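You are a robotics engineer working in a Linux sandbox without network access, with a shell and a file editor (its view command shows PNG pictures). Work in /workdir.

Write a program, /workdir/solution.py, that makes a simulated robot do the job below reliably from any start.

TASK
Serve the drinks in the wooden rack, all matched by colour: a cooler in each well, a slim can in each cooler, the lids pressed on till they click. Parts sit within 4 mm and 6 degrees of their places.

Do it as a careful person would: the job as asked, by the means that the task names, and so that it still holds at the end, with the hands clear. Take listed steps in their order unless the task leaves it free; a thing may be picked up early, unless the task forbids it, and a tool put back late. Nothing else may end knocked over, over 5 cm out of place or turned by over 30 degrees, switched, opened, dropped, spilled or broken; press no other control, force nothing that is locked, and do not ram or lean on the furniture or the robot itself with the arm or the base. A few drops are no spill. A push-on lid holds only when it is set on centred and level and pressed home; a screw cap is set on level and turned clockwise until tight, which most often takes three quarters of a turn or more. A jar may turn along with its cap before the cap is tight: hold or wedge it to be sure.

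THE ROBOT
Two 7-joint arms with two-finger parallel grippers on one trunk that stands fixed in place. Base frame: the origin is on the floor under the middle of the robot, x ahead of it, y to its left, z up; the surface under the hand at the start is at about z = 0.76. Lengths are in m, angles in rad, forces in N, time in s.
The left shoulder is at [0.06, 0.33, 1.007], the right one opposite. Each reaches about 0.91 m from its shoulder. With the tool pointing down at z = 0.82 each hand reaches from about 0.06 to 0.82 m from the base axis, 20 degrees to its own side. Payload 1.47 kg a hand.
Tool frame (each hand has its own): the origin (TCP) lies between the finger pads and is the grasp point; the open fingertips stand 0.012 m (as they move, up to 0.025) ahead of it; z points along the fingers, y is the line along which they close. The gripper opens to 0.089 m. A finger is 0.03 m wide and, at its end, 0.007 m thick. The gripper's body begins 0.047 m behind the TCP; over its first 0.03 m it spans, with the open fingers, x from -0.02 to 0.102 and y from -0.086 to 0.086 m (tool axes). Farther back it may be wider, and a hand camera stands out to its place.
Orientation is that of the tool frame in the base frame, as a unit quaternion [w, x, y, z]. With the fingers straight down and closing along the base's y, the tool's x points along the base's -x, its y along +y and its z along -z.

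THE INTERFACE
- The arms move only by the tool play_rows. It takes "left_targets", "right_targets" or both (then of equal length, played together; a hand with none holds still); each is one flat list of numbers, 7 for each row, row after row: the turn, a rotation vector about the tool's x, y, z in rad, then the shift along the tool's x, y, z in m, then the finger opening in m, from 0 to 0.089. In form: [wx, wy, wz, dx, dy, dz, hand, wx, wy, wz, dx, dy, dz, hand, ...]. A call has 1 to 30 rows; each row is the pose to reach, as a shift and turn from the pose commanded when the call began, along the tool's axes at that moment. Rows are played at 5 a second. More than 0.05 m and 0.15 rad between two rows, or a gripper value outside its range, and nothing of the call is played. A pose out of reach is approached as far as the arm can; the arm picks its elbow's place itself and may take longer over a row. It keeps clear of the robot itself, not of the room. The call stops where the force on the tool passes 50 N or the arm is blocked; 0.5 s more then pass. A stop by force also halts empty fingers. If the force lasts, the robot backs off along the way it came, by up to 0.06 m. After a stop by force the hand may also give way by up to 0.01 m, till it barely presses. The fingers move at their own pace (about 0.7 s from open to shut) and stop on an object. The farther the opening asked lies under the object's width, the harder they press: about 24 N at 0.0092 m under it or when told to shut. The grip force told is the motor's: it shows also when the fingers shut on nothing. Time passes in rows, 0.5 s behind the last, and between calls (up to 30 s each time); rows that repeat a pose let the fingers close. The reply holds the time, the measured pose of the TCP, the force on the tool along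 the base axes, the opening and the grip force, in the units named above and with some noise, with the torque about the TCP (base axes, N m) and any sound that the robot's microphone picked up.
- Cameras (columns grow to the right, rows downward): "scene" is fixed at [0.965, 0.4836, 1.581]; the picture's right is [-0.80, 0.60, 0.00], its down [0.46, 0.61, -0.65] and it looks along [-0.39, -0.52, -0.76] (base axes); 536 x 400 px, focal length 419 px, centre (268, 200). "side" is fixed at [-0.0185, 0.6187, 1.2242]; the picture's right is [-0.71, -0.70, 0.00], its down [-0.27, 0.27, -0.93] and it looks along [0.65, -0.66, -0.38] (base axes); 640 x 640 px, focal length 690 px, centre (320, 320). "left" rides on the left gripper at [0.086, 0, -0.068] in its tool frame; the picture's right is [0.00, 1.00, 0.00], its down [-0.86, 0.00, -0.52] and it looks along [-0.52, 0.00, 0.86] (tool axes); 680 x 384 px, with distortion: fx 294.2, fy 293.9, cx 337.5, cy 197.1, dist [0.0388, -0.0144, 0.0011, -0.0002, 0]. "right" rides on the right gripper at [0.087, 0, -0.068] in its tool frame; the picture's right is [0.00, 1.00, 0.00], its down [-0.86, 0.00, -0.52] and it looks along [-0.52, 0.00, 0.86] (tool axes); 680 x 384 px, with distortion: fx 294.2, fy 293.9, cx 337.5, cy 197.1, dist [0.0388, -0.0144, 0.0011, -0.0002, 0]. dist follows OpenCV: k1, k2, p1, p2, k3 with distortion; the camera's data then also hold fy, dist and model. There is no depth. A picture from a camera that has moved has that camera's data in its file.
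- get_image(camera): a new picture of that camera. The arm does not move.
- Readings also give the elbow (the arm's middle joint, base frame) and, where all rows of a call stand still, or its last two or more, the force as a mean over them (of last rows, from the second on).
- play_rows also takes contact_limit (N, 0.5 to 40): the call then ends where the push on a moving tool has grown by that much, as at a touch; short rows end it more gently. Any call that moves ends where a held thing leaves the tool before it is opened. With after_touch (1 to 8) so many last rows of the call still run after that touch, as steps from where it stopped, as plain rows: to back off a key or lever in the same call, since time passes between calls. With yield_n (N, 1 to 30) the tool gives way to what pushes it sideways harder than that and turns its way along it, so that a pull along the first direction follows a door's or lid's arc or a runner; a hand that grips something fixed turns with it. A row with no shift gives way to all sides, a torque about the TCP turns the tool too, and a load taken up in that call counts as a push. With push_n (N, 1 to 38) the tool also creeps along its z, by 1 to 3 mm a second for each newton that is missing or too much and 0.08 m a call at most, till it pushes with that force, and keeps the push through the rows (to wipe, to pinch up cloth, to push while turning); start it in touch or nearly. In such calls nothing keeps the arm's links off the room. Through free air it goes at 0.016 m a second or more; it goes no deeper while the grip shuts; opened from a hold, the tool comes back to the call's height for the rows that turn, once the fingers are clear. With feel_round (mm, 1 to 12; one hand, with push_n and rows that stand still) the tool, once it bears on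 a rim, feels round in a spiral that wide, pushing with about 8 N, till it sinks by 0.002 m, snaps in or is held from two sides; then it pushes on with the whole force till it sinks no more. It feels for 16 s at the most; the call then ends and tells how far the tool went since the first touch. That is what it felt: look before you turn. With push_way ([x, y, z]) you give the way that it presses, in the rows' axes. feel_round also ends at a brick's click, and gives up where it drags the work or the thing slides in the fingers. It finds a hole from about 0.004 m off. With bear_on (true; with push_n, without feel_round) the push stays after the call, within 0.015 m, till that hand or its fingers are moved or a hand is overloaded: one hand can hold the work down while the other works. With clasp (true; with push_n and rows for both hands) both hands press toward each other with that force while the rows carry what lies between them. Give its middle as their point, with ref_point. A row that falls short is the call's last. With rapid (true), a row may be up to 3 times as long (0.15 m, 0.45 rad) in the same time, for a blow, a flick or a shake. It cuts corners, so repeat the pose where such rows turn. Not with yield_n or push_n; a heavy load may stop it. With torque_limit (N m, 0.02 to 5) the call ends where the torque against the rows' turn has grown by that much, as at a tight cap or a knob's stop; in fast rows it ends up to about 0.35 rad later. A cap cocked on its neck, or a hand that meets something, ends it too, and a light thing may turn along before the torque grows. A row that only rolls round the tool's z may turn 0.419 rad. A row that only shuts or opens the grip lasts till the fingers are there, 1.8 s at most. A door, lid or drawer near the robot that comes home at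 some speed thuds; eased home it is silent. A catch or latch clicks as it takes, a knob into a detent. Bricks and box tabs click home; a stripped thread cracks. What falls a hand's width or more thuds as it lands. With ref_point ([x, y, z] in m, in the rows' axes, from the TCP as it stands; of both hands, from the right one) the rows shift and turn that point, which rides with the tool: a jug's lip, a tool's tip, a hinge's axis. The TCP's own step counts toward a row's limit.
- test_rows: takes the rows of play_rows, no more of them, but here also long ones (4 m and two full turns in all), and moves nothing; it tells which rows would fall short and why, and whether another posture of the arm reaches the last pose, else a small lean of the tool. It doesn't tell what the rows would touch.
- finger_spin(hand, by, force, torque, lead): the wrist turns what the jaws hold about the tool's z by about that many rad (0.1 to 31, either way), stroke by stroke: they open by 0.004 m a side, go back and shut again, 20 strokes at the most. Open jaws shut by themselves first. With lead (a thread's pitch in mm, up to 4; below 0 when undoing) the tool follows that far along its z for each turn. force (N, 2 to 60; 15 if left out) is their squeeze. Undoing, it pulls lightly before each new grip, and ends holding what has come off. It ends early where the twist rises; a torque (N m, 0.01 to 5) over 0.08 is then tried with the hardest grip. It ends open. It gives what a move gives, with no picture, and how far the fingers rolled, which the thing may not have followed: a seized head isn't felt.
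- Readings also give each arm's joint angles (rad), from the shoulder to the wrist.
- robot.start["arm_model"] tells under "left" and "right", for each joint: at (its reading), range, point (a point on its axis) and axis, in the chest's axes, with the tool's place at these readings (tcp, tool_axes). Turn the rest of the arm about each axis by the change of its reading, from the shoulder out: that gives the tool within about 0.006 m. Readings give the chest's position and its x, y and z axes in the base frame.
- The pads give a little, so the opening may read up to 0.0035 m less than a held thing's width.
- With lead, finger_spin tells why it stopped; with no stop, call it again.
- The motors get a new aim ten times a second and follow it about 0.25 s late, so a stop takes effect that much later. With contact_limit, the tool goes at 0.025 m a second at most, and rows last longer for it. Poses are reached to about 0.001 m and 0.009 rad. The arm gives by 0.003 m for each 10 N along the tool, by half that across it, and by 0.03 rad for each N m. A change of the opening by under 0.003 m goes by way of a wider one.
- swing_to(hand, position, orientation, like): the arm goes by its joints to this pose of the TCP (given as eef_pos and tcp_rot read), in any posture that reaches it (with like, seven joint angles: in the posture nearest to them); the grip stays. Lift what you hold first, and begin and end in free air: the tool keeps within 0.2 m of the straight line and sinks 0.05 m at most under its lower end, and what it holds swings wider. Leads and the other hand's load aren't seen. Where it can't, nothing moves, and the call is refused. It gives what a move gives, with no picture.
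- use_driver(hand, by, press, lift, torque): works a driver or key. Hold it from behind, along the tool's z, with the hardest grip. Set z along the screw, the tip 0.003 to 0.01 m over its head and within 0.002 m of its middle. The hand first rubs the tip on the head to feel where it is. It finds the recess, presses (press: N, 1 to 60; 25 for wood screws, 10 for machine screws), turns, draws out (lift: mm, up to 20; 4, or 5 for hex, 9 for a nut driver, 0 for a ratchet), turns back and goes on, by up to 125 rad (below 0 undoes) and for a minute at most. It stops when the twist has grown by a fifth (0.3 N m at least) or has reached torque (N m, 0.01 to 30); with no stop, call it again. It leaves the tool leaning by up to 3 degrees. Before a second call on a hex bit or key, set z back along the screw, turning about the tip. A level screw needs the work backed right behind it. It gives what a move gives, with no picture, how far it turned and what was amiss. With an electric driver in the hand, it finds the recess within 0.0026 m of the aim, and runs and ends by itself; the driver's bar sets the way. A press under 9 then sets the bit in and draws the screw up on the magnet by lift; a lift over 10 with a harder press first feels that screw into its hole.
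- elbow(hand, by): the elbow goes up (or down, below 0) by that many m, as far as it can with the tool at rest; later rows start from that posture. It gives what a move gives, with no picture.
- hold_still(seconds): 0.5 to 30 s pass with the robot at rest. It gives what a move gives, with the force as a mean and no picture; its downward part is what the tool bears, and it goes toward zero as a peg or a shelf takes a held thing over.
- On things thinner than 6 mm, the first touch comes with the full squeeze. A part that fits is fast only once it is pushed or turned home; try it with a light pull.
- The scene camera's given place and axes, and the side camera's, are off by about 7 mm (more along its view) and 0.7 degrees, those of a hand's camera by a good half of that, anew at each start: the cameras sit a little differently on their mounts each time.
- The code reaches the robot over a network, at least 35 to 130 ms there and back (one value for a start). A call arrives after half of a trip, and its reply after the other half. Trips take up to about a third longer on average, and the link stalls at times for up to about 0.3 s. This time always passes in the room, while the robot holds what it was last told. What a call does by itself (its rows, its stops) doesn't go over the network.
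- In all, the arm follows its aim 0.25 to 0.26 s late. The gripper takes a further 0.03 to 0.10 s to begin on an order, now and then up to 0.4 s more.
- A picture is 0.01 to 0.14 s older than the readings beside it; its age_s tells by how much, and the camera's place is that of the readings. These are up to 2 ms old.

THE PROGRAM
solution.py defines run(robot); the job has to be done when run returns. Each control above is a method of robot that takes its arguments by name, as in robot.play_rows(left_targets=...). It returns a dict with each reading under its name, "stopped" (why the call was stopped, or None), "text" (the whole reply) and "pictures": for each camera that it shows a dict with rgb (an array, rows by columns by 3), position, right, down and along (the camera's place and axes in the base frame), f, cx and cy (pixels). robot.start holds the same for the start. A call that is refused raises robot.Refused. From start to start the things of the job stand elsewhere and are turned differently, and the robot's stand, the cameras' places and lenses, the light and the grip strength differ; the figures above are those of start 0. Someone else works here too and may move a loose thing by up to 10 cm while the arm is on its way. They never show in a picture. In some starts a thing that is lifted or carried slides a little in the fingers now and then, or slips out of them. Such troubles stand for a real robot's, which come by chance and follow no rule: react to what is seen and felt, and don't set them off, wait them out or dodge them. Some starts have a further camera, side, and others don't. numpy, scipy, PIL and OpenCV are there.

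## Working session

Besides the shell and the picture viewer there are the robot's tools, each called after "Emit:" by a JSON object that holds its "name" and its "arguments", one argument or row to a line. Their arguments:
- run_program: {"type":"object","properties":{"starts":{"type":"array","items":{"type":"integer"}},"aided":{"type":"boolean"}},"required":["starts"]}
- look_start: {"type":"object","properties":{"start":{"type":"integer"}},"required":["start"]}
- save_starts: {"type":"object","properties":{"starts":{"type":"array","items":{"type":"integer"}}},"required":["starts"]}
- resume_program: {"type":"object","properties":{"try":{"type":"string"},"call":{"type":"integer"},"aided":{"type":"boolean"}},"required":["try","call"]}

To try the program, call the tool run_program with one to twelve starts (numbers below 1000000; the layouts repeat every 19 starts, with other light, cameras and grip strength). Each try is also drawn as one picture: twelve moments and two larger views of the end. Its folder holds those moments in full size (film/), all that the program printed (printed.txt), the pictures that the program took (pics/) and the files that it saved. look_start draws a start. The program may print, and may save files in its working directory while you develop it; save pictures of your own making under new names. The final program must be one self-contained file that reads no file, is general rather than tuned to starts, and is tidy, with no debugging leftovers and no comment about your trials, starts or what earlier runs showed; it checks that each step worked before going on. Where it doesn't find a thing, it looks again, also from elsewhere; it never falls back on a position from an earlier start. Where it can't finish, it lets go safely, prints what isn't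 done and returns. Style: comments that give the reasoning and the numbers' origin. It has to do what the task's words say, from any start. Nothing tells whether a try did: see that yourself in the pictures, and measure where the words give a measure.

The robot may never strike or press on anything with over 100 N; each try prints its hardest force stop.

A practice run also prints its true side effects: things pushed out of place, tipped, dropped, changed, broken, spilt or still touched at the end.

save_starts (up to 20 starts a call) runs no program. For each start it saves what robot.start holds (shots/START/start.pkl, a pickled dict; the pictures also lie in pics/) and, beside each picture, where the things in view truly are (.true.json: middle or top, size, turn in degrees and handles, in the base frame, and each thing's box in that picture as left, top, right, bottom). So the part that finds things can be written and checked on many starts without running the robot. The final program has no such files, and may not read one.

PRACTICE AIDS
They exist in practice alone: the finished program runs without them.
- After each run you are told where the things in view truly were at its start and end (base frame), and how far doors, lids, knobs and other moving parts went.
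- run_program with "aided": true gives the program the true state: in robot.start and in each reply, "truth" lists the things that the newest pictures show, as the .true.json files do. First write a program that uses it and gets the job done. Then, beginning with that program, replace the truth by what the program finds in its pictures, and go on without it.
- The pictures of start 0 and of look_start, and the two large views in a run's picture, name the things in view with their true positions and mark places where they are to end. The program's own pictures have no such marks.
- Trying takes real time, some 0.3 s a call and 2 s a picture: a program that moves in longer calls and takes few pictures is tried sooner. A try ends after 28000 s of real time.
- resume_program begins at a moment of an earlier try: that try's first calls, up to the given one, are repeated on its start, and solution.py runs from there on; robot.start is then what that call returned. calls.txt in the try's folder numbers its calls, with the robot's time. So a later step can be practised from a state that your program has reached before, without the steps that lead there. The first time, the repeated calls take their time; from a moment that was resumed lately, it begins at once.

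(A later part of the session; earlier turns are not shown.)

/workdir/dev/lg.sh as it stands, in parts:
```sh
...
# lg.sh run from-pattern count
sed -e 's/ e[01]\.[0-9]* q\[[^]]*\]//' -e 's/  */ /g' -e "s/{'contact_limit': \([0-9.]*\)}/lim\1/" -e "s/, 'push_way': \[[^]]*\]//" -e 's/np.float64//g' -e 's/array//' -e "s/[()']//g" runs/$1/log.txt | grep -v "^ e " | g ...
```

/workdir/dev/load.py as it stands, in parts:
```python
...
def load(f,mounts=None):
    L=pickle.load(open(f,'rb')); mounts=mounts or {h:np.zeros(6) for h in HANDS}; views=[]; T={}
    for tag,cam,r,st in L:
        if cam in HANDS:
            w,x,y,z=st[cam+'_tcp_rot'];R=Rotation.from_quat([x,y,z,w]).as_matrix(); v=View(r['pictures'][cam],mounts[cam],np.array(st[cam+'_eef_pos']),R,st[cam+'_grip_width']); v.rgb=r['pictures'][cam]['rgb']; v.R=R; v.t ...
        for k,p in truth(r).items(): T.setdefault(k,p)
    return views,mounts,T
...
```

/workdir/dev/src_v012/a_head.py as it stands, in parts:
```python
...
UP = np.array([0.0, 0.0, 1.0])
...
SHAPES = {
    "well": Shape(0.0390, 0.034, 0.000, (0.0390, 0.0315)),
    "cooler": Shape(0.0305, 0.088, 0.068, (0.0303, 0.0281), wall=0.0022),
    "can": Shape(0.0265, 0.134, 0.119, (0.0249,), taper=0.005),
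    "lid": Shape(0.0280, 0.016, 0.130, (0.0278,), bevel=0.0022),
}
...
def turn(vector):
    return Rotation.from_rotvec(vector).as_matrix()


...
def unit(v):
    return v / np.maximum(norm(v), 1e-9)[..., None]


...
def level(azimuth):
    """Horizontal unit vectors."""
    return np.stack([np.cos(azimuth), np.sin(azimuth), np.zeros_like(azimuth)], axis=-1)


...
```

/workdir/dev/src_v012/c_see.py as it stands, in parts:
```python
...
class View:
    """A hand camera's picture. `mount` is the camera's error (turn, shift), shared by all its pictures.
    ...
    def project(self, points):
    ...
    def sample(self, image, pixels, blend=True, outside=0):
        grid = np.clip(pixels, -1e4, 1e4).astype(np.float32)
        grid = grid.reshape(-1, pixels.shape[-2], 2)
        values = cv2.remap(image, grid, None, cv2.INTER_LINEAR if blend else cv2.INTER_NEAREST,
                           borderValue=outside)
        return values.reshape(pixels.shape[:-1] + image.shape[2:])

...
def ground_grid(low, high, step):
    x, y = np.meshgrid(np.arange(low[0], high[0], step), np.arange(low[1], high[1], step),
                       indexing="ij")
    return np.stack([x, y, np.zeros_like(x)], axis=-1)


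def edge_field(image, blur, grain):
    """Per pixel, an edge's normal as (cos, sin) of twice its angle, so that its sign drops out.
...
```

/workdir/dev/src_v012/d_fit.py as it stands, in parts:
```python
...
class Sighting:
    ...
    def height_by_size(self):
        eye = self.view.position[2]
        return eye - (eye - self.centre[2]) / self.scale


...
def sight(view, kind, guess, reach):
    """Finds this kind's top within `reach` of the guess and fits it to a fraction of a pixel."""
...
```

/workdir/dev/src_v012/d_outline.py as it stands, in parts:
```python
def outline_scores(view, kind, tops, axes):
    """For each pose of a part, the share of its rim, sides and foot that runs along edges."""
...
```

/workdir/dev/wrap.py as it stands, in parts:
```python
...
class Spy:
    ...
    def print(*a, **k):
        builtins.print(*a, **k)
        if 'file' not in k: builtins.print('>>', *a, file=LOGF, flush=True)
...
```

Emit:
{"name": "run_program", "arguments": {
  "starts": [200,204,208],
  "aided": true
}}

```text
start 200: the program ran to its end; ended at 711 s after 338 calls; force stops 0; side effects: none; picture: runs/017_start200/film.png
truly, at the start (base frame, m): drinks rack middle [0.755, -0.237, 0.777], turned -88.0 degrees; red can cooler middle [0.54, 0.108, 0.809], turned -91.0 degrees; slim red can middle [0.63, -0.073, 0.832], turned -111.0 degrees; yellow can cooler middle [0.723, 0.016, 0.809], turned -91.0 degrees; slim yellow can middle [0.539, 0.018, 0.832], turned -97.0 degrees; green can cooler middle [0.632, 0.107, 0.809], turned -91.0 degrees; slim green can middle [0.539, -0.141, 0.827], turned 68.0 degrees; blue can cooler middle [0.722, -0.074, 0.809], turned -91.0 degrees; slim blue can middle [0.647, 0.017, 0.832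], turned 79.0 degrees; red can lid middle [0.724, 0.106, 0.773], turned -91.0 degrees; yellow can lid middle [0.734, 0.186, 0.773], turned -11.0 degrees; green can lid middle [0.531, 0.186, 0.773], turned 73.0 degrees; blue can lid middle [0.633, 0.197, 0.773], turned -91.0 degrees; salt shaker middle [0.59, -0.31, 0.804], turned -90.0 degrees; popcorn bowl middle [0.715, 0.387, 0.825], turned -90.0 degrees
truly, at the end (base frame, m): drinks rack middle [0.754, -0.242, 0.777], turned -90.0 degrees; red can cooler middle [0.706, -0.193, 0.818], turned -138.0 degrees; slim red can middle [0.706, -0.192, 0.846], turned -130.0 degrees; yellow can cooler middle [0.707, -0.29, 0.818], turned -107.0 degrees; slim yellow can middle [0.707, -0.29, 0.846], turned -125.0 degrees; green can cooler middle [0.802, -0.194, 0.818], turned -57.0 degrees; slim green can middle [0.802, -0.194, 0.846], turned 57.0 degrees; blue can cooler middle [0.803, -0.289, 0.818], turned -124.0 degrees; slim blue can middle [0.803, -0.289, 0.846], turned 44.0 degrees; red can lid middle [0.706, -0.192, 0.916], turned -134.0 degrees; yellow can lid middle [0.707, -0.29, 0.916], turned -22.0 degrees; green can lid middle [0.802, -0.194, 0.916], turned 35.0 degrees; blue can lid middle [0.803, -0.289, 0.916], turned -92.0 degrees; salt shaker middle [0.59, -0.31, 0.804], turned -90.0 degrees; tumbler middle [0.61, -0.45, 0.806], turned -90.0 degrees
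truly, parts that move: selector tape button slides from 0 (shut) to 3 (open) mm: -0 at the start, -0 to -0 on the way, -0 at the end; selector second input button slides from 0 (shut) to 3 (open) mm: -0 at the start, -0 to -0 on the way, -0 at the end; selector third input button slides from 0 (shut) to 3 (open) mm: -0 at the start, -0 to -0 on the way, -0 at the end; orange can ring pull turns from 0 (shut) to 100 (open) degrees: -0 at the start, -0 to -0 on the way, -0 at the end; cassette slot flap turns from 0 (shut) to 90 (open) degrees: -0 at the start, -0 to -0 on the way, -0 at the end; sound switch slides from 0 (shut) to 7 (open) mm: 0 at the start, 0 to 0 on the way, 0 at the end; television power button slides from 0 (shut) to 3 (open) mm: -0 at the start, -0 to -0 on the way, -0 at the end; recorder counter reset button slides from 0 (shut) to 2 (open) mm: -0 at the start, -0 to -0 on the way, -0 at the end
Looking again: the green cooler did not go home.
All four drinks are served.

start 204: the program ran to its end; ended at 868 s after 410 calls; force stops 0; side effects: none; picture: runs/017_start204/film.png
truly, at the start (base frame, m): drinks rack middle [0.749, -0.184, 0.777], turned -86.0 degrees; red can cooler middle [0.549, 0.168, 0.809], turned -91.0 degrees; slim red can middle [0.667, -0.029, 0.832], turned 84.0 degrees; yellow can cooler middle [0.731, 0.074, 0.809], turned -91.0 degrees; slim yellow can middle [0.547, 0.078, 0.832], turned -97.0 degrees; green can cooler middle [0.641, 0.166, 0.809], turned -91.0 degrees; slim green can middle [0.577, -0.101, 0.827], turned 82.0 degrees; blue can cooler middle [0.881, -0.015, 0.804], turned 143.0 degrees; slim blue can middle [0.639, 0.076, 0.832], turned -69.0 degrees; red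 can lid middle [0.733, 0.164, 0.773], turned -91.0 degrees; yellow can lid middle [0.734, 0.254, 0.773], turned -91.0 degrees; green can lid middle [0.551, 0.258, 0.773], turned -91.0 degrees; blue can lid middle [0.661, 0.255, 0.773], turned -96.0 degrees; serving tray middle [0.64, 0.121, 0.764], turned -91.0 degrees; salt shaker middle [0.59, -0.26, 0.804], turned -90.0 degrees; popcorn bowl middle [0.715, 0.437, 0.825], turned -90.0 degrees
truly, at the end (base frame, m): drinks rack middle [0.749, -0.186, 0.777], turned -86.0 degrees; red can cooler middle [0.698, -0.142, 0.818], turned -66.0 degrees; slim red can middle [0.698, -0.142, 0.846], turned 66.0 degrees; yellow can cooler middle [0.705, -0.238, 0.818], turned -122.0 degrees; slim yellow can middle [0.706, -0.238, 0.846], turned -129.0 degrees; green can cooler middle [0.793, -0.135, 0.818], turned -124.0 degrees; slim green can middle [0.793, -0.135, 0.846], turned 35.0 degrees; blue can cooler middle [0.801, -0.231, 0.818], turned 155.0 degrees; slim blue can middle [0.802, -0.23, 0.846], turned -89.0 degrees; red can lid middle [0.698, -0.142, 0.916], turned -91.0 degrees; yellow can lid middle [0.706, -0.238, 0.916], turned 114.0 degrees; green can lid middle [0.793, -0.135, 0.916], turned -134.0 degrees; blue can lid middle [0.802, -0.23, 0.916], turned -117.0 degrees; salt shaker middle [0.59, -0.26, 0.804], turned -90.0 degrees; tumbler middle [0.61, -0.4, 0.806], turned -90.0 degrees
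truly, parts that move: orange can ring pull turns from 0 (shut) to 100 (open) degrees: -0 at the start, -0 to -0 on the way, -0 at the end; cassette slot flap turns from 0 (shut) to 90 (open) degrees: -0 at the start, -0 to -0 on the way, -0 at the end; tracking knob turns from -90 (shut) to 90 (open) degrees: -0 at the start, -0 to -0 on the way, -0 at the end; sound switch slides from 0 (shut) to 7 (open) mm: 0 at the start, 0 to 0 on the way, 0 at the end; repeat switch slides from 0 (shut) to 7 (open) mm: 0 at the start, 0 to 0 on the way, 0 at the end; key lock switch slides from 0 (shut) to 7 (open) mm: 0 at the start, 0 to 0 on the way, 0 at the end
Looking again: the red cooler did not go home.
Looking again: the red cooler does not show where it should be.
All four drinks are served.

start 208: the program ran to its end; ended at 606 s after 286 calls; force stops 0; side effects: none; picture: runs/017_start208/film.png
truly, at the start (base frame, m): drinks rack middle [0.745, -0.13, 0.777], turned -90.0 degrees; red can cooler middle [0.548, 0.214, 0.809], turned -90.0 degrees; slim red can middle [0.641, 0.034, 0.832], turned -110.0 degrees; yellow can cooler middle [0.863, 0.043, 0.804], turned -77.0 degrees; slim yellow can middle [0.549, 0.124, 0.832], turned -96.0 degrees; green can cooler middle [0.64, 0.214, 0.809], turned -90.0 degrees; slim green can middle [0.549, 0.034, 0.832], turned -82.0 degrees; blue can cooler middle [0.733, 0.034, 0.809], turned -90.0 degrees; slim blue can middle [0.619, 0.111, 0.832], turned 1.0 degrees; red can lid middle [0.732, 0.214, 0.773], turned -90.0 degrees; yellow can lid middle [0.732, 0.304, 0.773], turned -90.0 degrees; green can lid middle [0.555, 0.286, 0.773], turned -2.0 degrees; blue can lid middle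 [0.64, 0.304, 0.773], turned -90.0 degrees; salt shaker middle [0.59, -0.21, 0.804], turned -90.0 degrees; serving tray middle [0.641, 0.169, 0.764], turned -90.0 degrees; tumbler middle [0.61, -0.35, 0.806], turned -90.0 degrees
truly, at the end (base frame, m): drinks rack middle [0.741, -0.129, 0.777], turned -91.0 degrees; red can cooler middle [0.695, -0.081, 0.818], turned -73.0 degrees; slim red can middle [0.695, -0.081, 0.846], turned -106.0 degrees; yellow can cooler middle [0.693, -0.176, 0.818], turned -106.0 degrees; slim yellow can middle [0.693, -0.176, 0.846], turned -125.0 degrees; green can cooler middle [0.791, -0.081, 0.818], turned -101.0 degrees; slim green can middle [0.791, -0.082, 0.846], turned -100.0 degrees; blue can cooler middle [0.789, -0.177, 0.818], turned -123.0 degrees; slim blue can middle [0.79, -0.177, 0.846], turned 42.0 degrees; red can lid middle [0.695, -0.081, 0.916], turned -128.0 degrees; yellow can lid middle [0.693, -0.176, 0.916], turned -171.0 degrees; green can lid middle [0.791, -0.082, 0.916], turned -20.0 degrees; blue can lid middle [0.79, -0.177, 0.916], turned -155.0 degrees; tumbler middle [0.61, -0.35, 0.806], turned -90.0 degrees; salt shaker middle [0.59, -0.21, 0.804], turned -90.0 degrees
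truly, parts that move: orange can ring pull turns from 0 (shut) to 100 (open) degrees: -0 at the start, -0 to -0 on the way, -0 at the end; cassette slot flap turns from 0 (shut) to 90 (open) degrees: -0 at the start, -0 to -0 on the way, -0 at the end; sound switch slides from 0 (shut) to 7 (open) mm: 0 at the start, 0 to 0 on the way, 0 at the end; repeat switch slides from 0 (shut) to 7 (open) mm: 0 at the start, 0 to 0 on the way, 0 at the end; key lock switch slides from 0 (shut) to 7 (open) mm: 0 at the start, 0 to 0 on the way, 0 at the end
All four drinks are served.
```

```bash
cd /workdir; f(){ sed -e 's/ e[01]\.[0-9]* q\[[^]]*\]//' -e 's/  */ /g' -e "s/{'contact_limit': \([0-9.]*\)}/lim\1/" -e "s/, 'push_way': \[[^]]*\]//" -e 's/np.float64//g' -e 's/array//g' -e "s/[()']//g" runs/$1/log.txt | grep -v "^ e "; }; for r in 017_start200 017_start204; do echo == $r; f $r | grep -B27 -m1 "did not go home" | cut -c1-330; done
```

```text
== 017_start200
54 pic 24 right
55 R 1 t113 [632.4 106.9 841.5] az-15 t19.9 F [0. 0.6 0.3] g58.4/25 [green cooler rel [-0.4 -0. 11.5] tilt 0]
56 R 28 t120 [ 745.3 -198.4 1020.2] az11 t20.1 F [ 0.5 0.4 -0.2] g58.4/25 [green cooler rel [-1.4 -0.3 -8.2] tilt 2]
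57 pic 25 right
measure well, green moved, [ 0.4, -0.2], err, [nan, nan], size 0.8 sup 1.00
58 R 5 t121 [ 802.9 -187.5 1019.8] az11 t20.0 F [ 0.3 -0.3 -0.5] g58.4/25 [green cooler rel [-1. -0.3 -7.8] tilt 2]
59 R 19 t128 [ 802.9 -186.7 874.4] az11 t20.1 F [1.8 0.2 0.6] g58.4/25 lim4 [green cooler rel [-0.9 -0.1 -8.4] tilt 2]
60 R 8 t130 [ 803. -186.7 870.6] az11 t20.2 F [ 0.1 -0.7 1.5] g58.4/25 lim10 TOUCH [green cooler rel [-1. -0.1 -7.6] tilt 2]
inserted [ 0.5 1. 20. 3.6 5.4]
61 R 3 t147 [ 801. -188.7 869.7] az13 t20.6 F [ 1.3 -4.1 7.3] g58.4/25 {push_n: 12, feel_round: 4} [the right tool went since the first touch: [-0.0019, -0.0018, -0.0008]] [green cooler rel [-0.1 -0.3 -7.7] tilt 0] RACK [ 755. -239.] -89.0
62 R 4 t148 [ 800.7 -188.9 869.7] az12 t20.5 F [ 0.5 -0.4 1.7] g58.4/25 lim2 TOUCH [green cooler rel [ 0.3 -0.2 -7.7] tilt 0]
inserted [-1.8 -1.2 19.1 23.9 9.8]
63 R 3 t165 [ 796.5 -192.4 870.8] az12 t21.7 F [ 5.7 -4.7 9. ] g58.4/25 {push_n: 12, feel_round: 8} [the right tool went since the first touch: [-0.0045, -0.0034, 0.0012]] [green cooler rel [ 2.3 -1.1 -6.8] tilt 4] RACK [ 754. -242.] -90.0
64 R 4 t166 [ 796.8 -192.9 870.9] az13 t21.7 F [ 0.4 -1. 0.5] g58.4/26 lim2 TOUCH [green cooler rel [ 2.1 -0.6 -6.9] tilt 4]
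inserted [-5.7 -5.2 20.3 29.7 30. ]
65 R 30 t173 [ 796.2 -192.7 1021.4] az13 t21.7 F [ 0.1 -0.8 0.1] g58.4/25 lim8 [green cooler rel [ 2.9 0.1 -7.4] tilt 4]
66 R 0 t175 [ 796.2 -192.8 1020.9] az13 t21.6 F [ 0.9 -0.2 0.3] g58.4/25 {seconds: 1.0} [green cooler rel [ 2.7 -0.8 -7.9] tilt 4]
67 R 27 t181 [ 400.3 -0.4 1051.7] az22 t19.8 F [0.8 0.1 0.6] g58.4/25 [green cooler rel [ -0.1 0.5 -11.7] tilt 2]
68 R 26 t189 [401.6 -0.9 860.4] az21 t20.0 F [ 0. -0.7 -0.4] g58.4/25 lim3 TOUCH [green cooler rel [ -1.9 -0.4 -11.4] tilt 1]
69 R 1 t190 [401.6 -0.8 860.4] az21 t20.0 F [ 0.2 -0.3 -0.3] g75.1/0 [green cooler rel [ -0.6 0. -12.4] tilt 0]
70 R 4 t192 [401. 0.1 880.2] az22 t20.1 F [1.1 0.6 0.1] g75.1/0 lim8 [green cooler rel [ -0.4 -1. -32.2] tilt 0]
71 R 9 t194 [345.1 -20.5 975. ] az22 t20.1 F [-0.4 0.1 0. ] g75.1/0 
72 pic 26 right
measure cooler, green moved, [ 1.4, -1.4], err, [ 0.4, -0.4], size 0.0 sup 0.97
73 R 0 t196 [345.2 -20.5 974.9] az22 t20.1 F [-0.1 -0.3 -0.1] g75.1/0 {seconds: 1.0} 
74 R 1 t196 [345.2 -20.5 974.9] az22 t20.1 F [0.2 0.3 0. ] g75.1/0 
75 R 1 t197 [345.2 -20.5 974.9] az22 t20.1 F [-0.4 0.1 0. ] g75.1/0 lim8 
>> Looking again: the green cooler did not go home.
== 017_start204
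73 R 30 t158 [ 641.4 -185. 1020.2] az39 t10.0 F [0.7 0.4 0.9] g59.9/28 [red cooler rel [ 0.5 -0.4 -0.2] tilt 0]
74 pic 30 right
measure well, red moved, [ 0.2, -0.3], err, [nan, nan], size 0.9 sup 0.98
75 R 6 t160 [ 698. -140.4 1019.4] az39 t9.9 F [ 0.4 0.4 -1. ] g59.9/28 [red cooler rel [ 0.3 0.3 -0.4] tilt 0]
76 R 19 t166 [ 697.3 -140.3 873.9] az39 t9.9 F [ 0.1 0.4 -0.3] g59.9/28 lim4 [red cooler rel [-0. 0.4 0.1] tilt 0]
77 R 8 t168 [ 698.4 -139.6 862.6] az39 t10.1 F [ 0.3 -0.1 1. ] g59.9/28 lim10 TOUCH [red cooler rel [ 0.8 0.1 -0.6] tilt 0]
inserted [ 1. 0.2 12.4 -3.9 1.5]
78 R 3 t185 [ 700.2 -136. 863. ] az40 t9.9 F [-5.1 -4.5 8.5] g58.7/26 {push_n: 12, feel_round: 4} [the right tool went since the first touch: [0.0022, 0.0038, 0.0006]] [red cooler rel [-1.6 -0. 0. ] tilt 3]
79 R 4 t186 [ 700.4 -136. 863.2] az40 t9.8 F [-2.6 -2.6 0.7] g58.7/26 lim2 TOUCH [red cooler rel [-1.7 0.1 0.8] tilt 3]
inserted [ 3. 3.8 13. 8.6 -3. ]
80 R 3 t204 [ 698.7 -143. 861.3] az44 t10.8 F [-0.4 4.7 5.6] g58.2/26 {push_n: 12, feel_round: 8} [the right tool went since the first touch: [-0.0021, -0.0066, -0.0017]] [red cooler rel [-0.5 0.5 0.7] tilt 1] RACK [ 749. -186.] -86.0
81 R 4 t205 [ 698.7 -142.8 861.4] az44 t10.7 F [-0.8 0. 0.5] g58.2/26 lim2 TOUCH [red cooler rel [-0.6 0.3 0.6] tilt 1]
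inserted [ 1.3 -3. 11.2 82.6 11.7]
82 R 16 t208 [ 699. -143.2 940.7] az44 t10.9 F [-0.2 -1.1 1. ] g58.2/26 lim8 [red cooler rel [0.1 0.1 1.3] tilt 0]
83 R 16 t212 [ 699.5 -143.1 1019.5] az44 t10.9 F [ 0. 0.6 -0.6] g58.2/26 lim8 [red cooler rel [ 0.4 -0.3 0.5] tilt 0]
84 R 0 t214 [ 699.5 -143.2 1019.4] az44 t10.9 F [ 0.1 0.5 -0.4] g58.2/26 {seconds: 1.0} [red cooler rel [ 0.5 -0.2 0.6] tilt 0]
85 R 19 t218 [ 450.6 -0.9 1048.9] az77 t10.3 F [ 0.8 -0.3 0.5] g58.2/26 [red cooler rel [-0.2 0.6 1.1] tilt 0]
86 R 25 t227 [448.5 -0.7 851.3] az78 t10.0 F [-0.3 -0.3 -0.2] g58.2/26 lim3 [red cooler rel [-0.4 0.4 0.7] tilt 1]
87 R 8 t228 [449.5 -0.8 847.5] az78 t10.0 F [-1.1 0. -0.2] g58.2/26 lim3 TOUCH [red cooler rel [-0.3 0.4 0.5] tilt 1]
88 R 1 t229 [449.1 -1.2 847.3] az78 t10.0 F [-0.1 -0.5 -0.1] g74.9/0 [red cooler rel [-0.8 -0.1 0.7] tilt 0]
89 R 7 t231 [449. -0.9 880. ] az78 t10.0 F [0.2 0.6 0.2] g74.9/0 lim8 [red cooler rel [ -1.1 -0.2 -32. ] tilt 0]
90 R 9 t233 [436.8 -62. 974.4] az78 t16.9 F [0.3 0.1 0. ] g74.9/0 
91 pic 31 right
measure cooler, red moved, [-1. , -1.6], err, [-0. , 0.4], size 0.2 sup 0.90
92 R 0 t235 [436.8 -61.8 974.4] az78 t16.9 F [ 0. -0.1 -1.1] g74.9/0 {seconds: 1.0} 
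93 R 1 t236 [436.8 -61.8 974.4] az78 t16.9 F [ 0. 0.3 -0.1] g74.9/0 
94 R 1 t237 [436.8 -61.8 974.4] az78 t16.9 F [ 0. -0.3 -0.2] g74.9/0 lim8 
>> Looking again: the red cooler did not go home.
```

```bash
cd /workdir; f(){ sed -e 's/ e[01]\.[0-9]* q\[[^]]*\]//' -e 's/  */ /g' -e "s/{'contact_limit': \([0-9.]*\)}/lim\1/" -e "s/, 'push_way': \[[^]]*\]//" -e 's/np.float64//g' -e 's/array//g' -e "s/[()']//g" runs/$1/log.txt | grep -v "^ e "; }; f 017_start208 | grep -B5 -A1 "push_n" | cut -c1-300; cat dev/an.py
```

```text
measure well, green moved, [0.2, 0.2], err, [nan, nan], size 0.8 sup 0.92
76 L 8 t157 [ 792.9 -80.4 1020.6] az-44 t42.2 F [-0.4 0.6 -0.5] g60.5/28 [green cooler rel [ 0.5 -0.4 12.4] tilt 0]
77 L 19 t163 [793.8 -81.7 874.5] az-44 t42.2 F [-0.3 0.3 -0.8] g60.5/29 lim4 [green cooler rel [ 0.4 -0.1 12.5] tilt 0]
78 L 8 t165 [793.1 -81.3 865.2] az-44 t42.4 F [-1.3 0.4 0. ] g60.5/29 lim10 TOUCH [green cooler rel [ 1.1 0.1 12.8] tilt 1]
inserted [-0.4 0.1 14.7 -0.1 4.9]
79 L 3 t172 [792.3 -82. 849.5] az-44 t42.8 F [ 0.4 -0.2 0.6] g60.5/28 {push_n: 12, feel_round: 4} stopped in row 3 left hand: it sank and bears again, or is held from two sides; the commanded pose is now the measured one [the left tool went since the first touch: [-0.0008, -0.0002, -0.0157]] [green 
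inserted [-1.2 -0.6 -1. -1.9 12.8]
--
measure well, yellow moved, [-0.8, -0.1], err, [nan, nan], size 1.5 sup 0.97
111 L 8 t235 [ 694.8 -177.3 985. ] az-53 t42.0 F [ 1.4 -0.3 0.2] g60.6/28 [yellow cooler rel [ 2.1 -0.1 13. ] tilt 0]
112 L 14 t240 [ 695.5 -176.9 873.2] az-53 t42.0 F [ 0.3 0. -0.7] g60.6/28 lim4 [yellow cooler rel [ 1.8 0.5 12.8] tilt 0]
113 L 8 t242 [ 696.6 -177.3 864.7] az-53 t42.0 F [0.1 0.4 0. ] g60.6/28 lim10 TOUCH [yellow cooler rel [ 1.6 -0.7 12.3] tilt 0]
inserted [ 0.7 -0.4 15.1 2.5 -0. ]
114 L 3 t261 [ 691.7 -174.4 849.1] az-50 t42.0 F [-0.5 -1. 6.4] g60.6/28 {push_n: 12, feel_round: 4} [the left tool went since the first touch: [-0.0049, 0.0024, -0.0002]] [yellow cooler rel [ 1.3 0.6 12.9] tilt 0] RACK [ 741. -129.] -91.0
115 L 4 t262 [ 691.3 -174.6 849.2] az-50 t41.9 F [ 1. -2.1 -0.5] g60.6/28 lim2 TOUCH [yellow cooler rel [ 1.5 -0.4 12.8] tilt 0]
--
measure can, blue moved, [-0.1, 0.1], err, [ 0.4, -0.2], size -1.8 sup 0.99
269 R 6 t581 [ 791.8 -176.5 973.5] az12 t16.0 F [-0.5 0.5 -0.8] g55.0/28 [blue lid rel [ 0.1 -0.5 -13.5] tilt 0]
270 R 3 t582 [ 790.5 -175.6 953.1] az12 t16.0 F [ 0.2 -0.3 0.3] g55.0/28 lim4 [blue can rel [ -0.8 -1.3 -40.1] tilt 0] [blue lid rel [ 0.4 -0.5 -13.1] tilt 0]
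271 R 15 t586 [ 791.2 -176.1 941.5] az12 t16.1 F [0.5 0.4 0.7] g55.0/27 lim10 TOUCH [blue can rel [ -1.6 -1.6 -28.5] tilt 0] [blue lid rel [ 0.8 -0.1 -13.5] tilt 3]
inserted [0.6 1. 4.3 3.5 2.2]
272 R 3 t587 [ 791.4 -176.6 939.1] az12 t16.7 F [-0.4 -1. 11.7] g55.0/28 {push_n: 20} [blue can rel [ -1.7 -1.1 -26.1] tilt 0] [blue lid rel [ 0.7 0.5 -13.1] tilt 5]
273 R 4 t588 [ 791.2 -176.7 937. ] az12 t16.5 F [ 0.9 -0.1 0.3] g55.0/28 lim2 TOUCH [heard: snap] [blue can rel [ -0.3 -0.3 -24. ] tilt 1] [blue lid rel [ 0.7 -0.5 -13. ] tilt 1]
import re,sys,glob,numpy as np
np.set_printoptions(precision=1,suppress=True,linewidth=220)
def vec(s): return np.array([float(x) for x in s.split()])
for f in sorted(glob.glob(f'runs/{sys.argv[1]}*/log.txt')):
    L=open(f).read().split('\n'); print('==',f[5:-8],L[-2]); cur=None; out=[]
    for l in L:
        m=re.match(r"pick \('(\w+)', '(\w+)'\) (left|right) tilt (\S+) cost (\S+) (\w+)",l)
        if m: cur=f'{m[2]} {m[1]}'; first=None; out.append(f' | {m[2][0]}{m[1][:2]} {m[3][0]}{m[4]}'+('' if m[6]=='True' else ' aside')); continue
        if l.startswith('>>'): out.append(' !'+l[3:].replace('Looking again: ','').replace(' does not show where it should be',' astray')[:70])
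        if l.startswith('found') and l.strip()!='found 16 []': out.append(' '+l[:120])
        if cur is None: continue
        m=re.search(r"g(\S+)/(\d+) .*\["+cur+r" rel \[([^]]*)\] tilt (\d+)",l)
        if m and int(m[2])>10:
            r=np.r_[vec(m[3]),int(m[4])]
            if first is None: first=r
            elif np.abs(r-first).max()>2.5: out.append(f' slid@{l.split()[0]}'+str(np.rint(r-first).astype(int).tolist()).replace(' ','')); first=r
        if 'feel_round' in l: out.append(' FEEL')
        elif 'push_n' in l: out.append(' PUSH')
        for s in re.findall(r"heard: ([\w ,]+)",l): out.append(' '+s.upper())
        m=re.match(r"inserted \[([^]]*)\]",l)
        if m and abs(vec(m[1])[2])>2.5 and out[-1]!=f' i{vec(m[1])[2]:.0f}': out.append(f' i{vec(m[1])[2]:.0f}')
    print(''.join(out))
```

```bash
cd /workdir; cat dev/inhand.py; cat dev/t14.py | head -50; cat dev/mont.py; C=1 python3 dev/mont.py 017_start200 24 25
```

```text
# in-hand pictures with truth -> dev/inhand.pkl
from load import *
import re,os
out=[]
for f in sorted(glob.glob('runs/010_*')+glob.glob('runs/011_*')):
    views,mounts,T=load(f+'/log.pkl'); 
    calibrate(list(mounts.values()),[(k[0],*track(views[:22],k[0],p-SHAPES[k[0]].bevel*UP,0.008)) for k,p in T.items()])
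    for i,v in enumerate(views):
        if v.st[v.hand+'_finger_force']>10 and v.st[v.hand+'_grip_width']>0.05:
            prev=views[i-1]
            ks=[k for k,p in v.truth.items() if k[0]!='well' and norm(p-v.tcp)<0.04]
            if not ks or ks[0] not in prev.truth: continue
            key=ks[0]; az=lambda R:np.arctan2(R[0,1],-R[1,1])
            rel0=turn([0,0,-az(prev.R)])@(prev.truth[key]-prev.tcp); rel=turn([0,0,-az(v.R)])@(v.truth[key]-v.tcp)
            out.append(dict(run=f[5:],i=i,key=key,rel0=rel0,rel=rel,width=v.st[v.hand+'_grip_width'],pic=dict(rgb=v.rgb,f=v.focal[0],fy=v.focal[1],cx=v.middle[0],cy=v.middle[1],dist=v.dist),mount=v.mount.copy(),tcp=v.tcp,R=v.R))
pickle.dump(out,open('dev/inhand.pkl','wb')); print(len(out))
from load import *
outs=[]
for f in sys.argv[1:]:
    T,H,F=pickle.load(open(f'runs/{f}/scene.pkl','rb')); sc=Scene(T,H,F)
    im=cv2.applyColorMap(np.clip(np.nan_to_num(H-0.752)/0.024*255,0,255).astype(np.uint8),cv2.COLORMAP_TURBO); im[~(H>0)]=0
    im[sc.bare_radius==0]//=2
    sp=sc.free_spots()
    for p in sp: i,j=np.rint((p[:2]-AREA[0])/CELL).astype(int); im[i,j]=255
    outs.append(cv2.resize(im[::-1,::-1],None,fx=2.4,fy=2.4,interpolation=0))
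    pl=plan_set_aside(sc,('cooler','red')); print(f,len(sp),pl and pl.grip.top(pl.place))
while len(outs)%2: outs.append(outs[0]*0)
cv2.imwrite('dev/a.png',np.vstack([np.hstack(outs[i:i+2]) for i in range(0,len(outs),2)]))
import pickle, sys, numpy as np, cv2
# mont.py run i j k ... : montage of logged pictures (gamma lifted); crop with C=1
import os
L=pickle.load(open(f'/workdir/runs/{sys.argv[1]}/log.pkl','rb'))
ims=[]
for i in map(int,sys.argv[2:]):
    tag,cam,r,st=L[i]; im=r['pictures'][cam]['rgb']
    im=im[:,120:560] if cam in('left','right') and os.environ.get('C') else im
    W=440 if os.environ.get('C') else 680
    out=np.zeros((384,W,3),np.uint8); im=im[:384,:W]; out[:im.shape[0],:im.shape[1]]=((im/255.)**0.65*255)
    cv2.putText(out,f'{i} {cam}',(5,15),0,0.5,(255,255,255)); ims.append(out)
n=3 if os.environ.get('C') else 2
while len(ims)%n: ims.append(ims[0]*0)
cv2.imwrite('/workdir/dev/a.png',np.vstack([np.hstack(ims[i:i+n]) for i in range(0,len(ims),n)])[...,::-1])
```

View /workdir/dev/a.png

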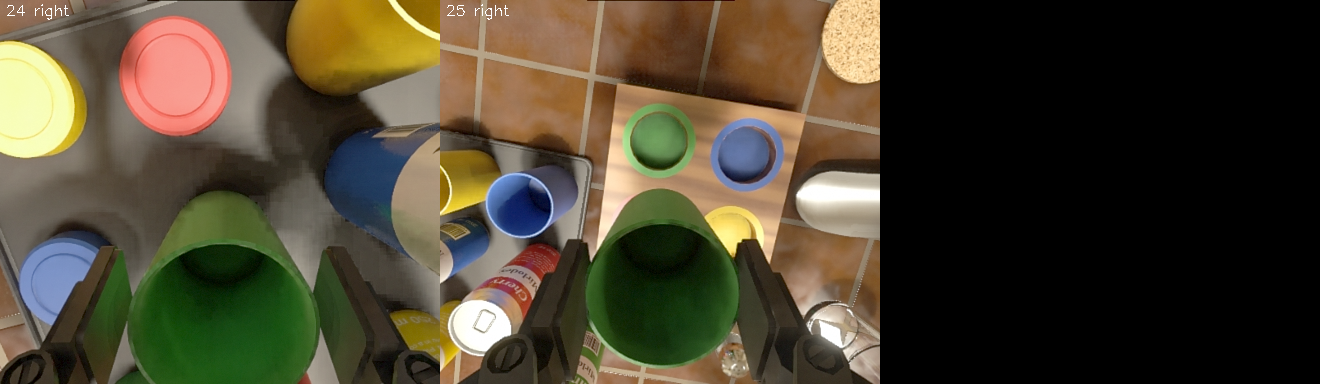

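```bash
cd /workdir; sed -i "s#glob.glob('runs/010_\*')+glob.glob('runs/011_\*')#glob.glob('runs/01[0127]_*')#" dev/inhand.py; time python3 dev/inhand.py; cat > dev/t17.py <<'E'
from load import *
D=[d for d in pickle.load(open('dev/inhand.pkl','rb')) if d['key'][0]=='cooler']
res=[]
for d in D:
    v=View(d['pic'],d['mount'],d['tcp'],d['R'],d['width']); az=np.arctan2(d['R'][0,1],-d['R'][1,1]); Rz=turn([0,0,az])
    top=d['tcp']+Rz@d['rel0']
    g=ground_grid(top[:2]-0.003,top[:2]+0.0035,0.001).reshape(-1,3)
    sl=np.arange(-0.002,0.036,0.002)
    tops=(g[None]+(top[2]-sl)[:,None,None]*UP).reshape(-1,3)
    s=outline_scores(v,'cooler',tops,np.tile(UP,(len(tops),1))).reshape(len(sl),-1).max(1)
    true=d['rel0'][2]-d['rel'][2]; est=sl[s.argmax()]
    far=s[np.abs(sl-true)>0.008].max(); near=s[np.abs(sl-true)<=0.002].max()
    res.append((true*1000,est*1000,near,far,np.degrees(np.arctan2(d['R'][2,0],-d['R'][2,2]))))
    if abs(true-est)>0.003 or true>0.004 or near-far<0.12: print(d['run'],d['i'],d['key'][1],np.array(res[-1]))
res=np.array(res); print(len(res),np.abs(res[:,0]-res[:,1]).max(),np.percentile(res[:,2],[0,5,50]),np.percentile(res[:,3],[50,95,100]))
E
python3 dev/t17.py
```

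```text
344
010_start41 49 yellow [-0.5   4.    0.66  0.53 20.17]
010_start41 53 red [ 0.7   4.    0.69  0.54 35.17]
010_start41 61 blue [-0.5   6.    0.76  0.77 47.15]
010_start42 24 green [ 1.8  -2.    0.8   0.78 27.93]
010_start42 32 yellow [-0.1   0.    0.81  0.73 20.12]
010_start42 36 blue [ 0.3   2.    0.8   0.72 34.9 ]
010_start43 36 yellow [ 0.3   4.    0.78  0.59 42.16]
010_start44 52 green [-0.1   4.    0.78  0.79 28.02]
010_start45 24 green [ 0.1   4.    0.8   0.64 19.99]
010_start45 28 red [ 0.9   0.    0.8   0.75 19.85]
010_start45 32 blue [-0.6   2.    0.68  0.61 46.57]
010_start45 36 yellow [ 0.1   6.    0.7   0.76 28.03]
010_start46 28 green [-0.3   6.    0.69  0.63 20.06]
011_start100 25 green [-0.1   4.    0.75  0.7  20.11]
011_start100 35 blue [-0.1   2.    0.7   0.63 42.06]
011_start100 64 yellow [-0.2   6.    0.62  0.69 19.99]
011_start101 30 green [-1.    6.    0.79  0.81 28.12]
011_start101 40 yellow [ 0.8   6.    0.7   0.59 41.92]
011_start102 25 green [-0.3   4.    0.73  0.59 19.73]
011_start102 30 red [-0.2  -2.    0.76  0.73 20.08]
011_start102 35 red [0.5  4.   0.65 0.42 9.94]
011_start102 40 blue [27.4  32.    0.62  0.34 47.43]
011_start102 66 blue [2.4  6.   0.72 0.43 9.95]
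011_start102 71 yellow [ 0.4   6.    0.75  0.63 28.14]
011_start103 49 green [ 0.2   4.    0.81  0.61 20.12]
011_start104 30 red [ 7.    6.    0.69  0.38 10.06]
011_start104 35 green [ 2.4   8.    0.71  0.52 20.07]
011_start104 64 yellow [ 6.4  10.    0.62  0.57 20.03]
011_start106 25 green [ 0.9   4.    0.77  0.64 19.87]
011_start106 54 blue [ 0.2   6.    0.67  0.61 42.08]
011_start106 59 red [ 0.5   6.    0.77  0.73 28.22]
011_start106 64 yellow [-0.3   4.    0.7   0.66 27.87]
011_start107 25 green [-0.1   4.    0.8   0.65 20.25]
011_start107 35 blue [-0.2  10.    0.69  0.71 41.97]
011_start107 40 yellow [-0.    4.    0.76  0.69 27.91]
011_start108 25 blue [-0.1   2.    0.67  0.63 20.32]
011_start108 35 green [ 1.4   6.    0.72  0.67 28.17]
011_start108 40 yellow [-0.3   4.    0.69  0.67 42.16]
011_start109 25 green [-0.7   4.    0.75  0.65 20.02]
011_start109 30 red [-0.9   4.    0.66  0.52  9.87]
011_start109 35 blue [ 0.3   4.    0.66  0.46 47.26]
011_start109 45 yellow [-0.4   2.    0.7   0.7  42.27]
012_start110 25 blue [ 0.5   4.    0.71  0.55 20.15]
012_start110 30 green [ 0.2  10.    0.67  0.71 42.45]
012_start110 59 red [ 0.1   6.    0.77  0.76 20.13]
012_start110 64 yellow [-1.1   4.    0.77  0.7  27.86]
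012_start111 25 green [ 0.4   4.    0.74  0.62 19.95]
012_start112 25 green [-1.1   4.    0.66  0.68 41.92]
012_start112 30 red [ 0.5  -2.    0.75  0.69 19.87]
012_start112 35 yellow [-0.    4.    0.71  0.64 28.15]
012_start112 40 blue [-1.    2.    0.72  0.52 47.24]
012_start113 25 blue [-0.4   4.    0.66  0.56 19.57]
012_start113 30 green [-1.1   4.    0.67  0.62 42.29]
012_start113 35 red [ 1.3   0.    0.75  0.64 20.07]
012_start113 40 yellow [-0.4   8.    0.7   0.7  41.59]
012_start114 25 blue [ 0.    4.    0.69  0.53 19.91]
012_start114 30 green [ 0.1   2.    0.69  0.6  41.99]
012_start114 35 red [ 1.    4.    0.76  0.56 20.22]
012_start114 40 yellow [-0.    4.    0.71  0.71 41.88]
012_start115 25 blue [-0.6   0.    0.75  0.65 19.69]
012_start115 30 green [ 0.3   4.    0.69  0.62 42.19]
012_start115 40 yellow [ 0.7   4.    0.69  0.59 27.94]
012_start116 25 green [ 0.7   4.    0.76  0.64 20.25]
012_start116 35 blue [-0.2   4.    0.72  0.67 19.86]
012_start116 40 yellow [ 0.    8.    0.7   0.72 42.05]
012_start117 59 yellow [-0.8   4.    0.65  0.54 20.05]
012_start118 25 green [-0.3   2.    0.78  0.75 27.7 ]
012_start118 30 red [11.2  14.    0.63  0.68  9.77]
012_start118 40 blue [ 0.6   4.    0.76  0.6  34.77]
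017_start200 25 green [18.   26.    0.68  0.72 20.12]
017_start200 52 green [-0.5  -2.    0.82  0.7  19.99]
017_start200 57 blue [ 0.3   4.    0.73  0.55 19.81]
017_start200 67 yellow [ 0.4   4.    0.72  0.54 19.8 ]
017_start204 25 green [-0.4   4.    0.78  0.62 19.89]
017_start204 30 red [12.6  16.    0.71  0.5   9.98]
017_start204 81 red [ 4.9   8.    0.64  0.42 10.16]
017_start204 91 blue [ 0.4   4.    0.72  0.49 46.87]
017_start208 25 blue [ 0.1  -2.    0.68  0.63 20.16]
017_start208 30 green [-0.3   6.    0.69  0.65 42.11]
017_start208 35 red [-0.2   4.    0.75  0.66 20.14]
017_start208 40 yellow [-1.1   6.    0.72  0.66 41.67]
118 10.200000000000088 [0.62 0.65 0.72] [0.61 0.75 0.81]
real	1m50.148s
user	1m51.421s
sys	0m7.601s
```

```bash
cd /workdir; cat > dev/t17.py <<'E'
from load import *
D=[d for d in pickle.load(open('dev/inhand.pkl','rb')) if d['key'][0]=='cooler']
def rimscore(view,tops,radii):
    ring=level(np.linspace(0,2*np.pi,96)); out=0
    field=edge_field(view.tone,0.8,4.0)
    for r in radii:
        px=view.project(tops[:,None]+r*ring)
        u,v=np.moveaxis(unit(np.gradient(px,axis=1)),-1,0)
        seen=view.sample(view.usable,px,False).astype(float)
        a,b=np.moveaxis(view.sample(field,px),-1,0)
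        out=out+(seen*((v*v-u*u)*a-2*u*v*b)).sum(1)/(seen.sum(1)+5)
    return out/len(radii)
res=[]
for d in D:
    v=View(d['pic'],d['mount'],d['tcp'],d['R'],d['width']); az=np.arctan2(d['R'][0,1],-d['R'][1,1]); Rz=turn([0,0,az])
    top=d['tcp']+Rz@d['rel0']; true=d['rel0'][2]-d['rel'][2]
    g=ground_grid(top[:2]-0.003,top[:2]+0.0031,0.0005).reshape(-1,3)
    sl=np.arange(-0.002,0.036,0.001)
    tops=(g[None]+(top[2]-sl)[:,None,None]*UP).reshape(-1,3)
    s=rimscore(v,tops,SHAPES['cooler'].edges).reshape(len(sl),-1).max(1); est=sl[s.argmax()]
    F=[sight(v,'cooler',top-k*UP,0.003) for k in np.arange(0,0.036,0.004)]; F=[f for f in F if f and abs(f.scale-1)<0.03]
    f=max(F,key=lambda f:f.support,default=None)
    e2=top[2]-f.height_by_size() if f else np.nan
    res.append((true*1000,est*1000,s.max(),e2*1000,f.support if f else 0,np.degrees(np.arctan2(d['R'][2,0],-d['R'][2,2]))))
    if not(abs(true-est)<0.003 and abs(true-e2)<0.003 and true<0.004): print(d['run'],d['i'],d['key'][1],np.array(res[-1]))
res=np.array(res); print(len(res)); print(np.percentile(res[:,1]-res[:,0],[0,5,50,95,100]),np.nanpercentile(res[:,3]-res[:,0],[0,5,50,95,100]))
E
python3 dev/t17.py
```

```text
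010_start41 53 red [ 0.7  -2.    0.72  4.06  0.25 35.17]
010_start41 65 blue [-0.1   1.    0.53   nan  0.   19.59]
010_start42 24 green [ 1.8   6.    0.83 11.95  0.19 27.93]
010_start42 28 red [-0.    1.    0.54   nan  0.    9.47]
010_start42 32 yellow [-0.1  -1.    0.81  3.74  0.29 20.12]
010_start42 36 blue [ 0.3  -2.    0.79  3.82  0.34 34.9 ]
010_start43 32 red [ 0.1   0.    0.55   nan  0.   10.09]
010_start44 48 blue [ 0.8   0.    0.55   nan  0.   10.1 ]
010_start44 52 green [-0.1  -1.    0.75 19.89  0.15 28.02]
010_start44 56 red [0.5  1.   0.59  nan 0.   9.97]
010_start44 60 yellow [ 0.3   0.    0.73  3.41  0.38 42.16]
010_start45 28 red [ 0.9   2.    0.81 11.97  0.18 19.85]
010_start45 32 blue [-0.6   0.    0.66  3.32  0.46 46.57]
010_start46 32 red [-0.4   1.    0.62  3.98  0.19 10.1 ]
011_start100 30 red [ 0.6   1.    0.64  4.    0.07 10.09]
011_start101 25 blue [-0.8   0.    0.39   nan  0.    9.76]
011_start101 30 green [-1.   -1.    0.78 16.04  0.15 28.12]
011_start101 35 red [ 0.1   1.    0.63   nan  0.   10.18]
011_start101 40 yellow [ 0.8   0.    0.78  3.87  0.29 41.92]
011_start102 30 red [-0.2  -1.    0.81 11.97  0.17 20.08]
011_start102 35 red [0.5  1.   0.55 4.   0.01 9.94]
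011_start102 40 blue [27.4  31.    0.79 30.54  0.53 47.43]
011_start103 49 green [ 0.2   1.    0.7   3.84  0.15 20.12]
011_start103 54 red [0.7  0.   0.55  nan 0.   9.97]
011_start103 64 blue [0.4  0.   0.56 4.   0.03 9.75]
011_start104 30 red [ 7.    7.    0.61   nan  0.   10.06]
011_start104 64 yellow [ 6.4   9.    0.58  4.03  0.25 20.03]
011_start105 30 green [-0.5  -1.    0.55   nan  0.   20.05]
011_start105 35 red [-0.2  -1.    0.45   nan  0.    9.87]
011_start106 25 green [ 0.9   2.    0.65  3.92  0.07 19.87]
011_start106 54 blue [ 0.2   3.    0.71  7.9   0.22 42.08]
011_start106 59 red [ 0.5   1.    0.81 11.96  0.18 28.22]
011_start107 25 green [-0.1   1.    0.63   nan  0.   20.25]
011_start107 30 red [ 0.8   5.    0.44   nan  0.   10.08]
011_start107 35 blue [-0.2   6.    0.72  7.96  0.17 41.97]
011_start108 25 blue [-0.1   1.    0.53   nan  0.   20.32]
011_start108 30 red [-0.6   2.    0.46   nan  0.   10.45]
011_start108 35 green [ 1.4   3.    0.69 11.77  0.24 28.17]
011_start108 40 yellow [-0.3  -2.    0.77 12.04  0.23 42.16]
011_start109 30 red [-0.9   0.    0.55   nan  0.    9.87]
011_start109 35 blue [ 0.3   0.    0.61  3.66  0.37 47.26]
011_start109 40 blue [-0.8   0.    0.59   nan  0.   20.09]
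011_start109 45 yellow [-0.4  -2.    0.76  3.39  0.39 42.27]
012_start110 25 blue [ 0.5   1.    0.77  3.61  0.33 20.15]
012_start110 30 green [ 0.2   3.    0.76  7.93  0.2  42.45]
012_start110 59 red [ 0.1   4.    0.82   nan  0.   20.13]
012_start111 30 blue [0.5  1.   0.54  nan 0.   9.87]
012_start111 35 red [-0.2  -1.    0.56   nan  0.    9.83]
012_start111 66 yellow [ 0.2   1.    0.6    nan  0.   20.15]
012_start112 25 green [-1.1   0.    0.73 11.84  0.17 41.92]
012_start112 30 red [ 0.5   0.    0.81 11.96  0.17 19.87]
012_start113 30 green [-1.1  -1.    0.73  3.57  0.28 42.29]
012_start113 35 red [ 1.3  -2.    0.77 15.96  0.2  20.07]
012_start113 40 yellow [-0.4   0.    0.79  7.89  0.23 41.59]
012_start114 30 green [ 0.1  -1.    0.75  3.43  0.31 41.99]
012_start114 35 red [ 1.   -2.    0.79   nan  0.   20.22]
012_start114 40 yellow [-0.   -1.    0.8   3.47  0.33 41.88]
012_start115 25 blue [-0.6  -1.    0.61   nan  0.   19.69]
012_start115 30 green [ 0.3  -2.    0.74  3.72  0.28 42.19]
012_start115 35 red [ 0.3   1.    0.47   nan  0.   10.17]
012_start116 30 red [-0.1   1.    0.66   nan  0.    9.94]
012_start116 40 yellow [ 0.   -1.    0.79  3.93  0.26 42.05]
012_start117 49 green [ 0.5   0.    0.57   nan  0.   19.9 ]
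012_start117 54 red [1.4  2.   0.62  nan 0.   9.89]
012_start117 90 blue [0.2  1.   0.57  nan 0.   9.99]
012_start118 25 green [-0.3  -1.    0.8   7.93  0.2  27.7 ]
012_start118 30 red [11.2  13.    0.69 12.49  0.5   9.77]
017_start200 25 green [18.   19.    0.76 19.99  0.31 20.12]
017_start200 52 green [-0.5  -1.    0.56   nan  0.   19.99]
017_start200 62 red [0.5  0.   0.5   nan 0.   9.88]
017_start204 30 red [12.6  13.    0.77 12.17  0.47  9.98]
017_start204 81 red [ 4.9   7.    0.72  7.93  0.17 10.16]
017_start204 91 blue [ 0.4   1.    0.65  3.75  0.33 46.87]
017_start208 25 blue [ 0.1   1.    0.68 11.96  0.11 20.16]
017_start208 30 green [-0.3  -2.    0.7   3.18  0.31 42.11]
017_start208 35 red [-0.2  -2.    0.79 11.85  0.22 20.14]
017_start208 40 yellow [-1.1   0.    0.79  3.59  0.34 41.67]
118
[-3.3  -1.93  0.5   2.8   6.2 ] [-2.37 -0.33  2.81 12.28 19.99]
```

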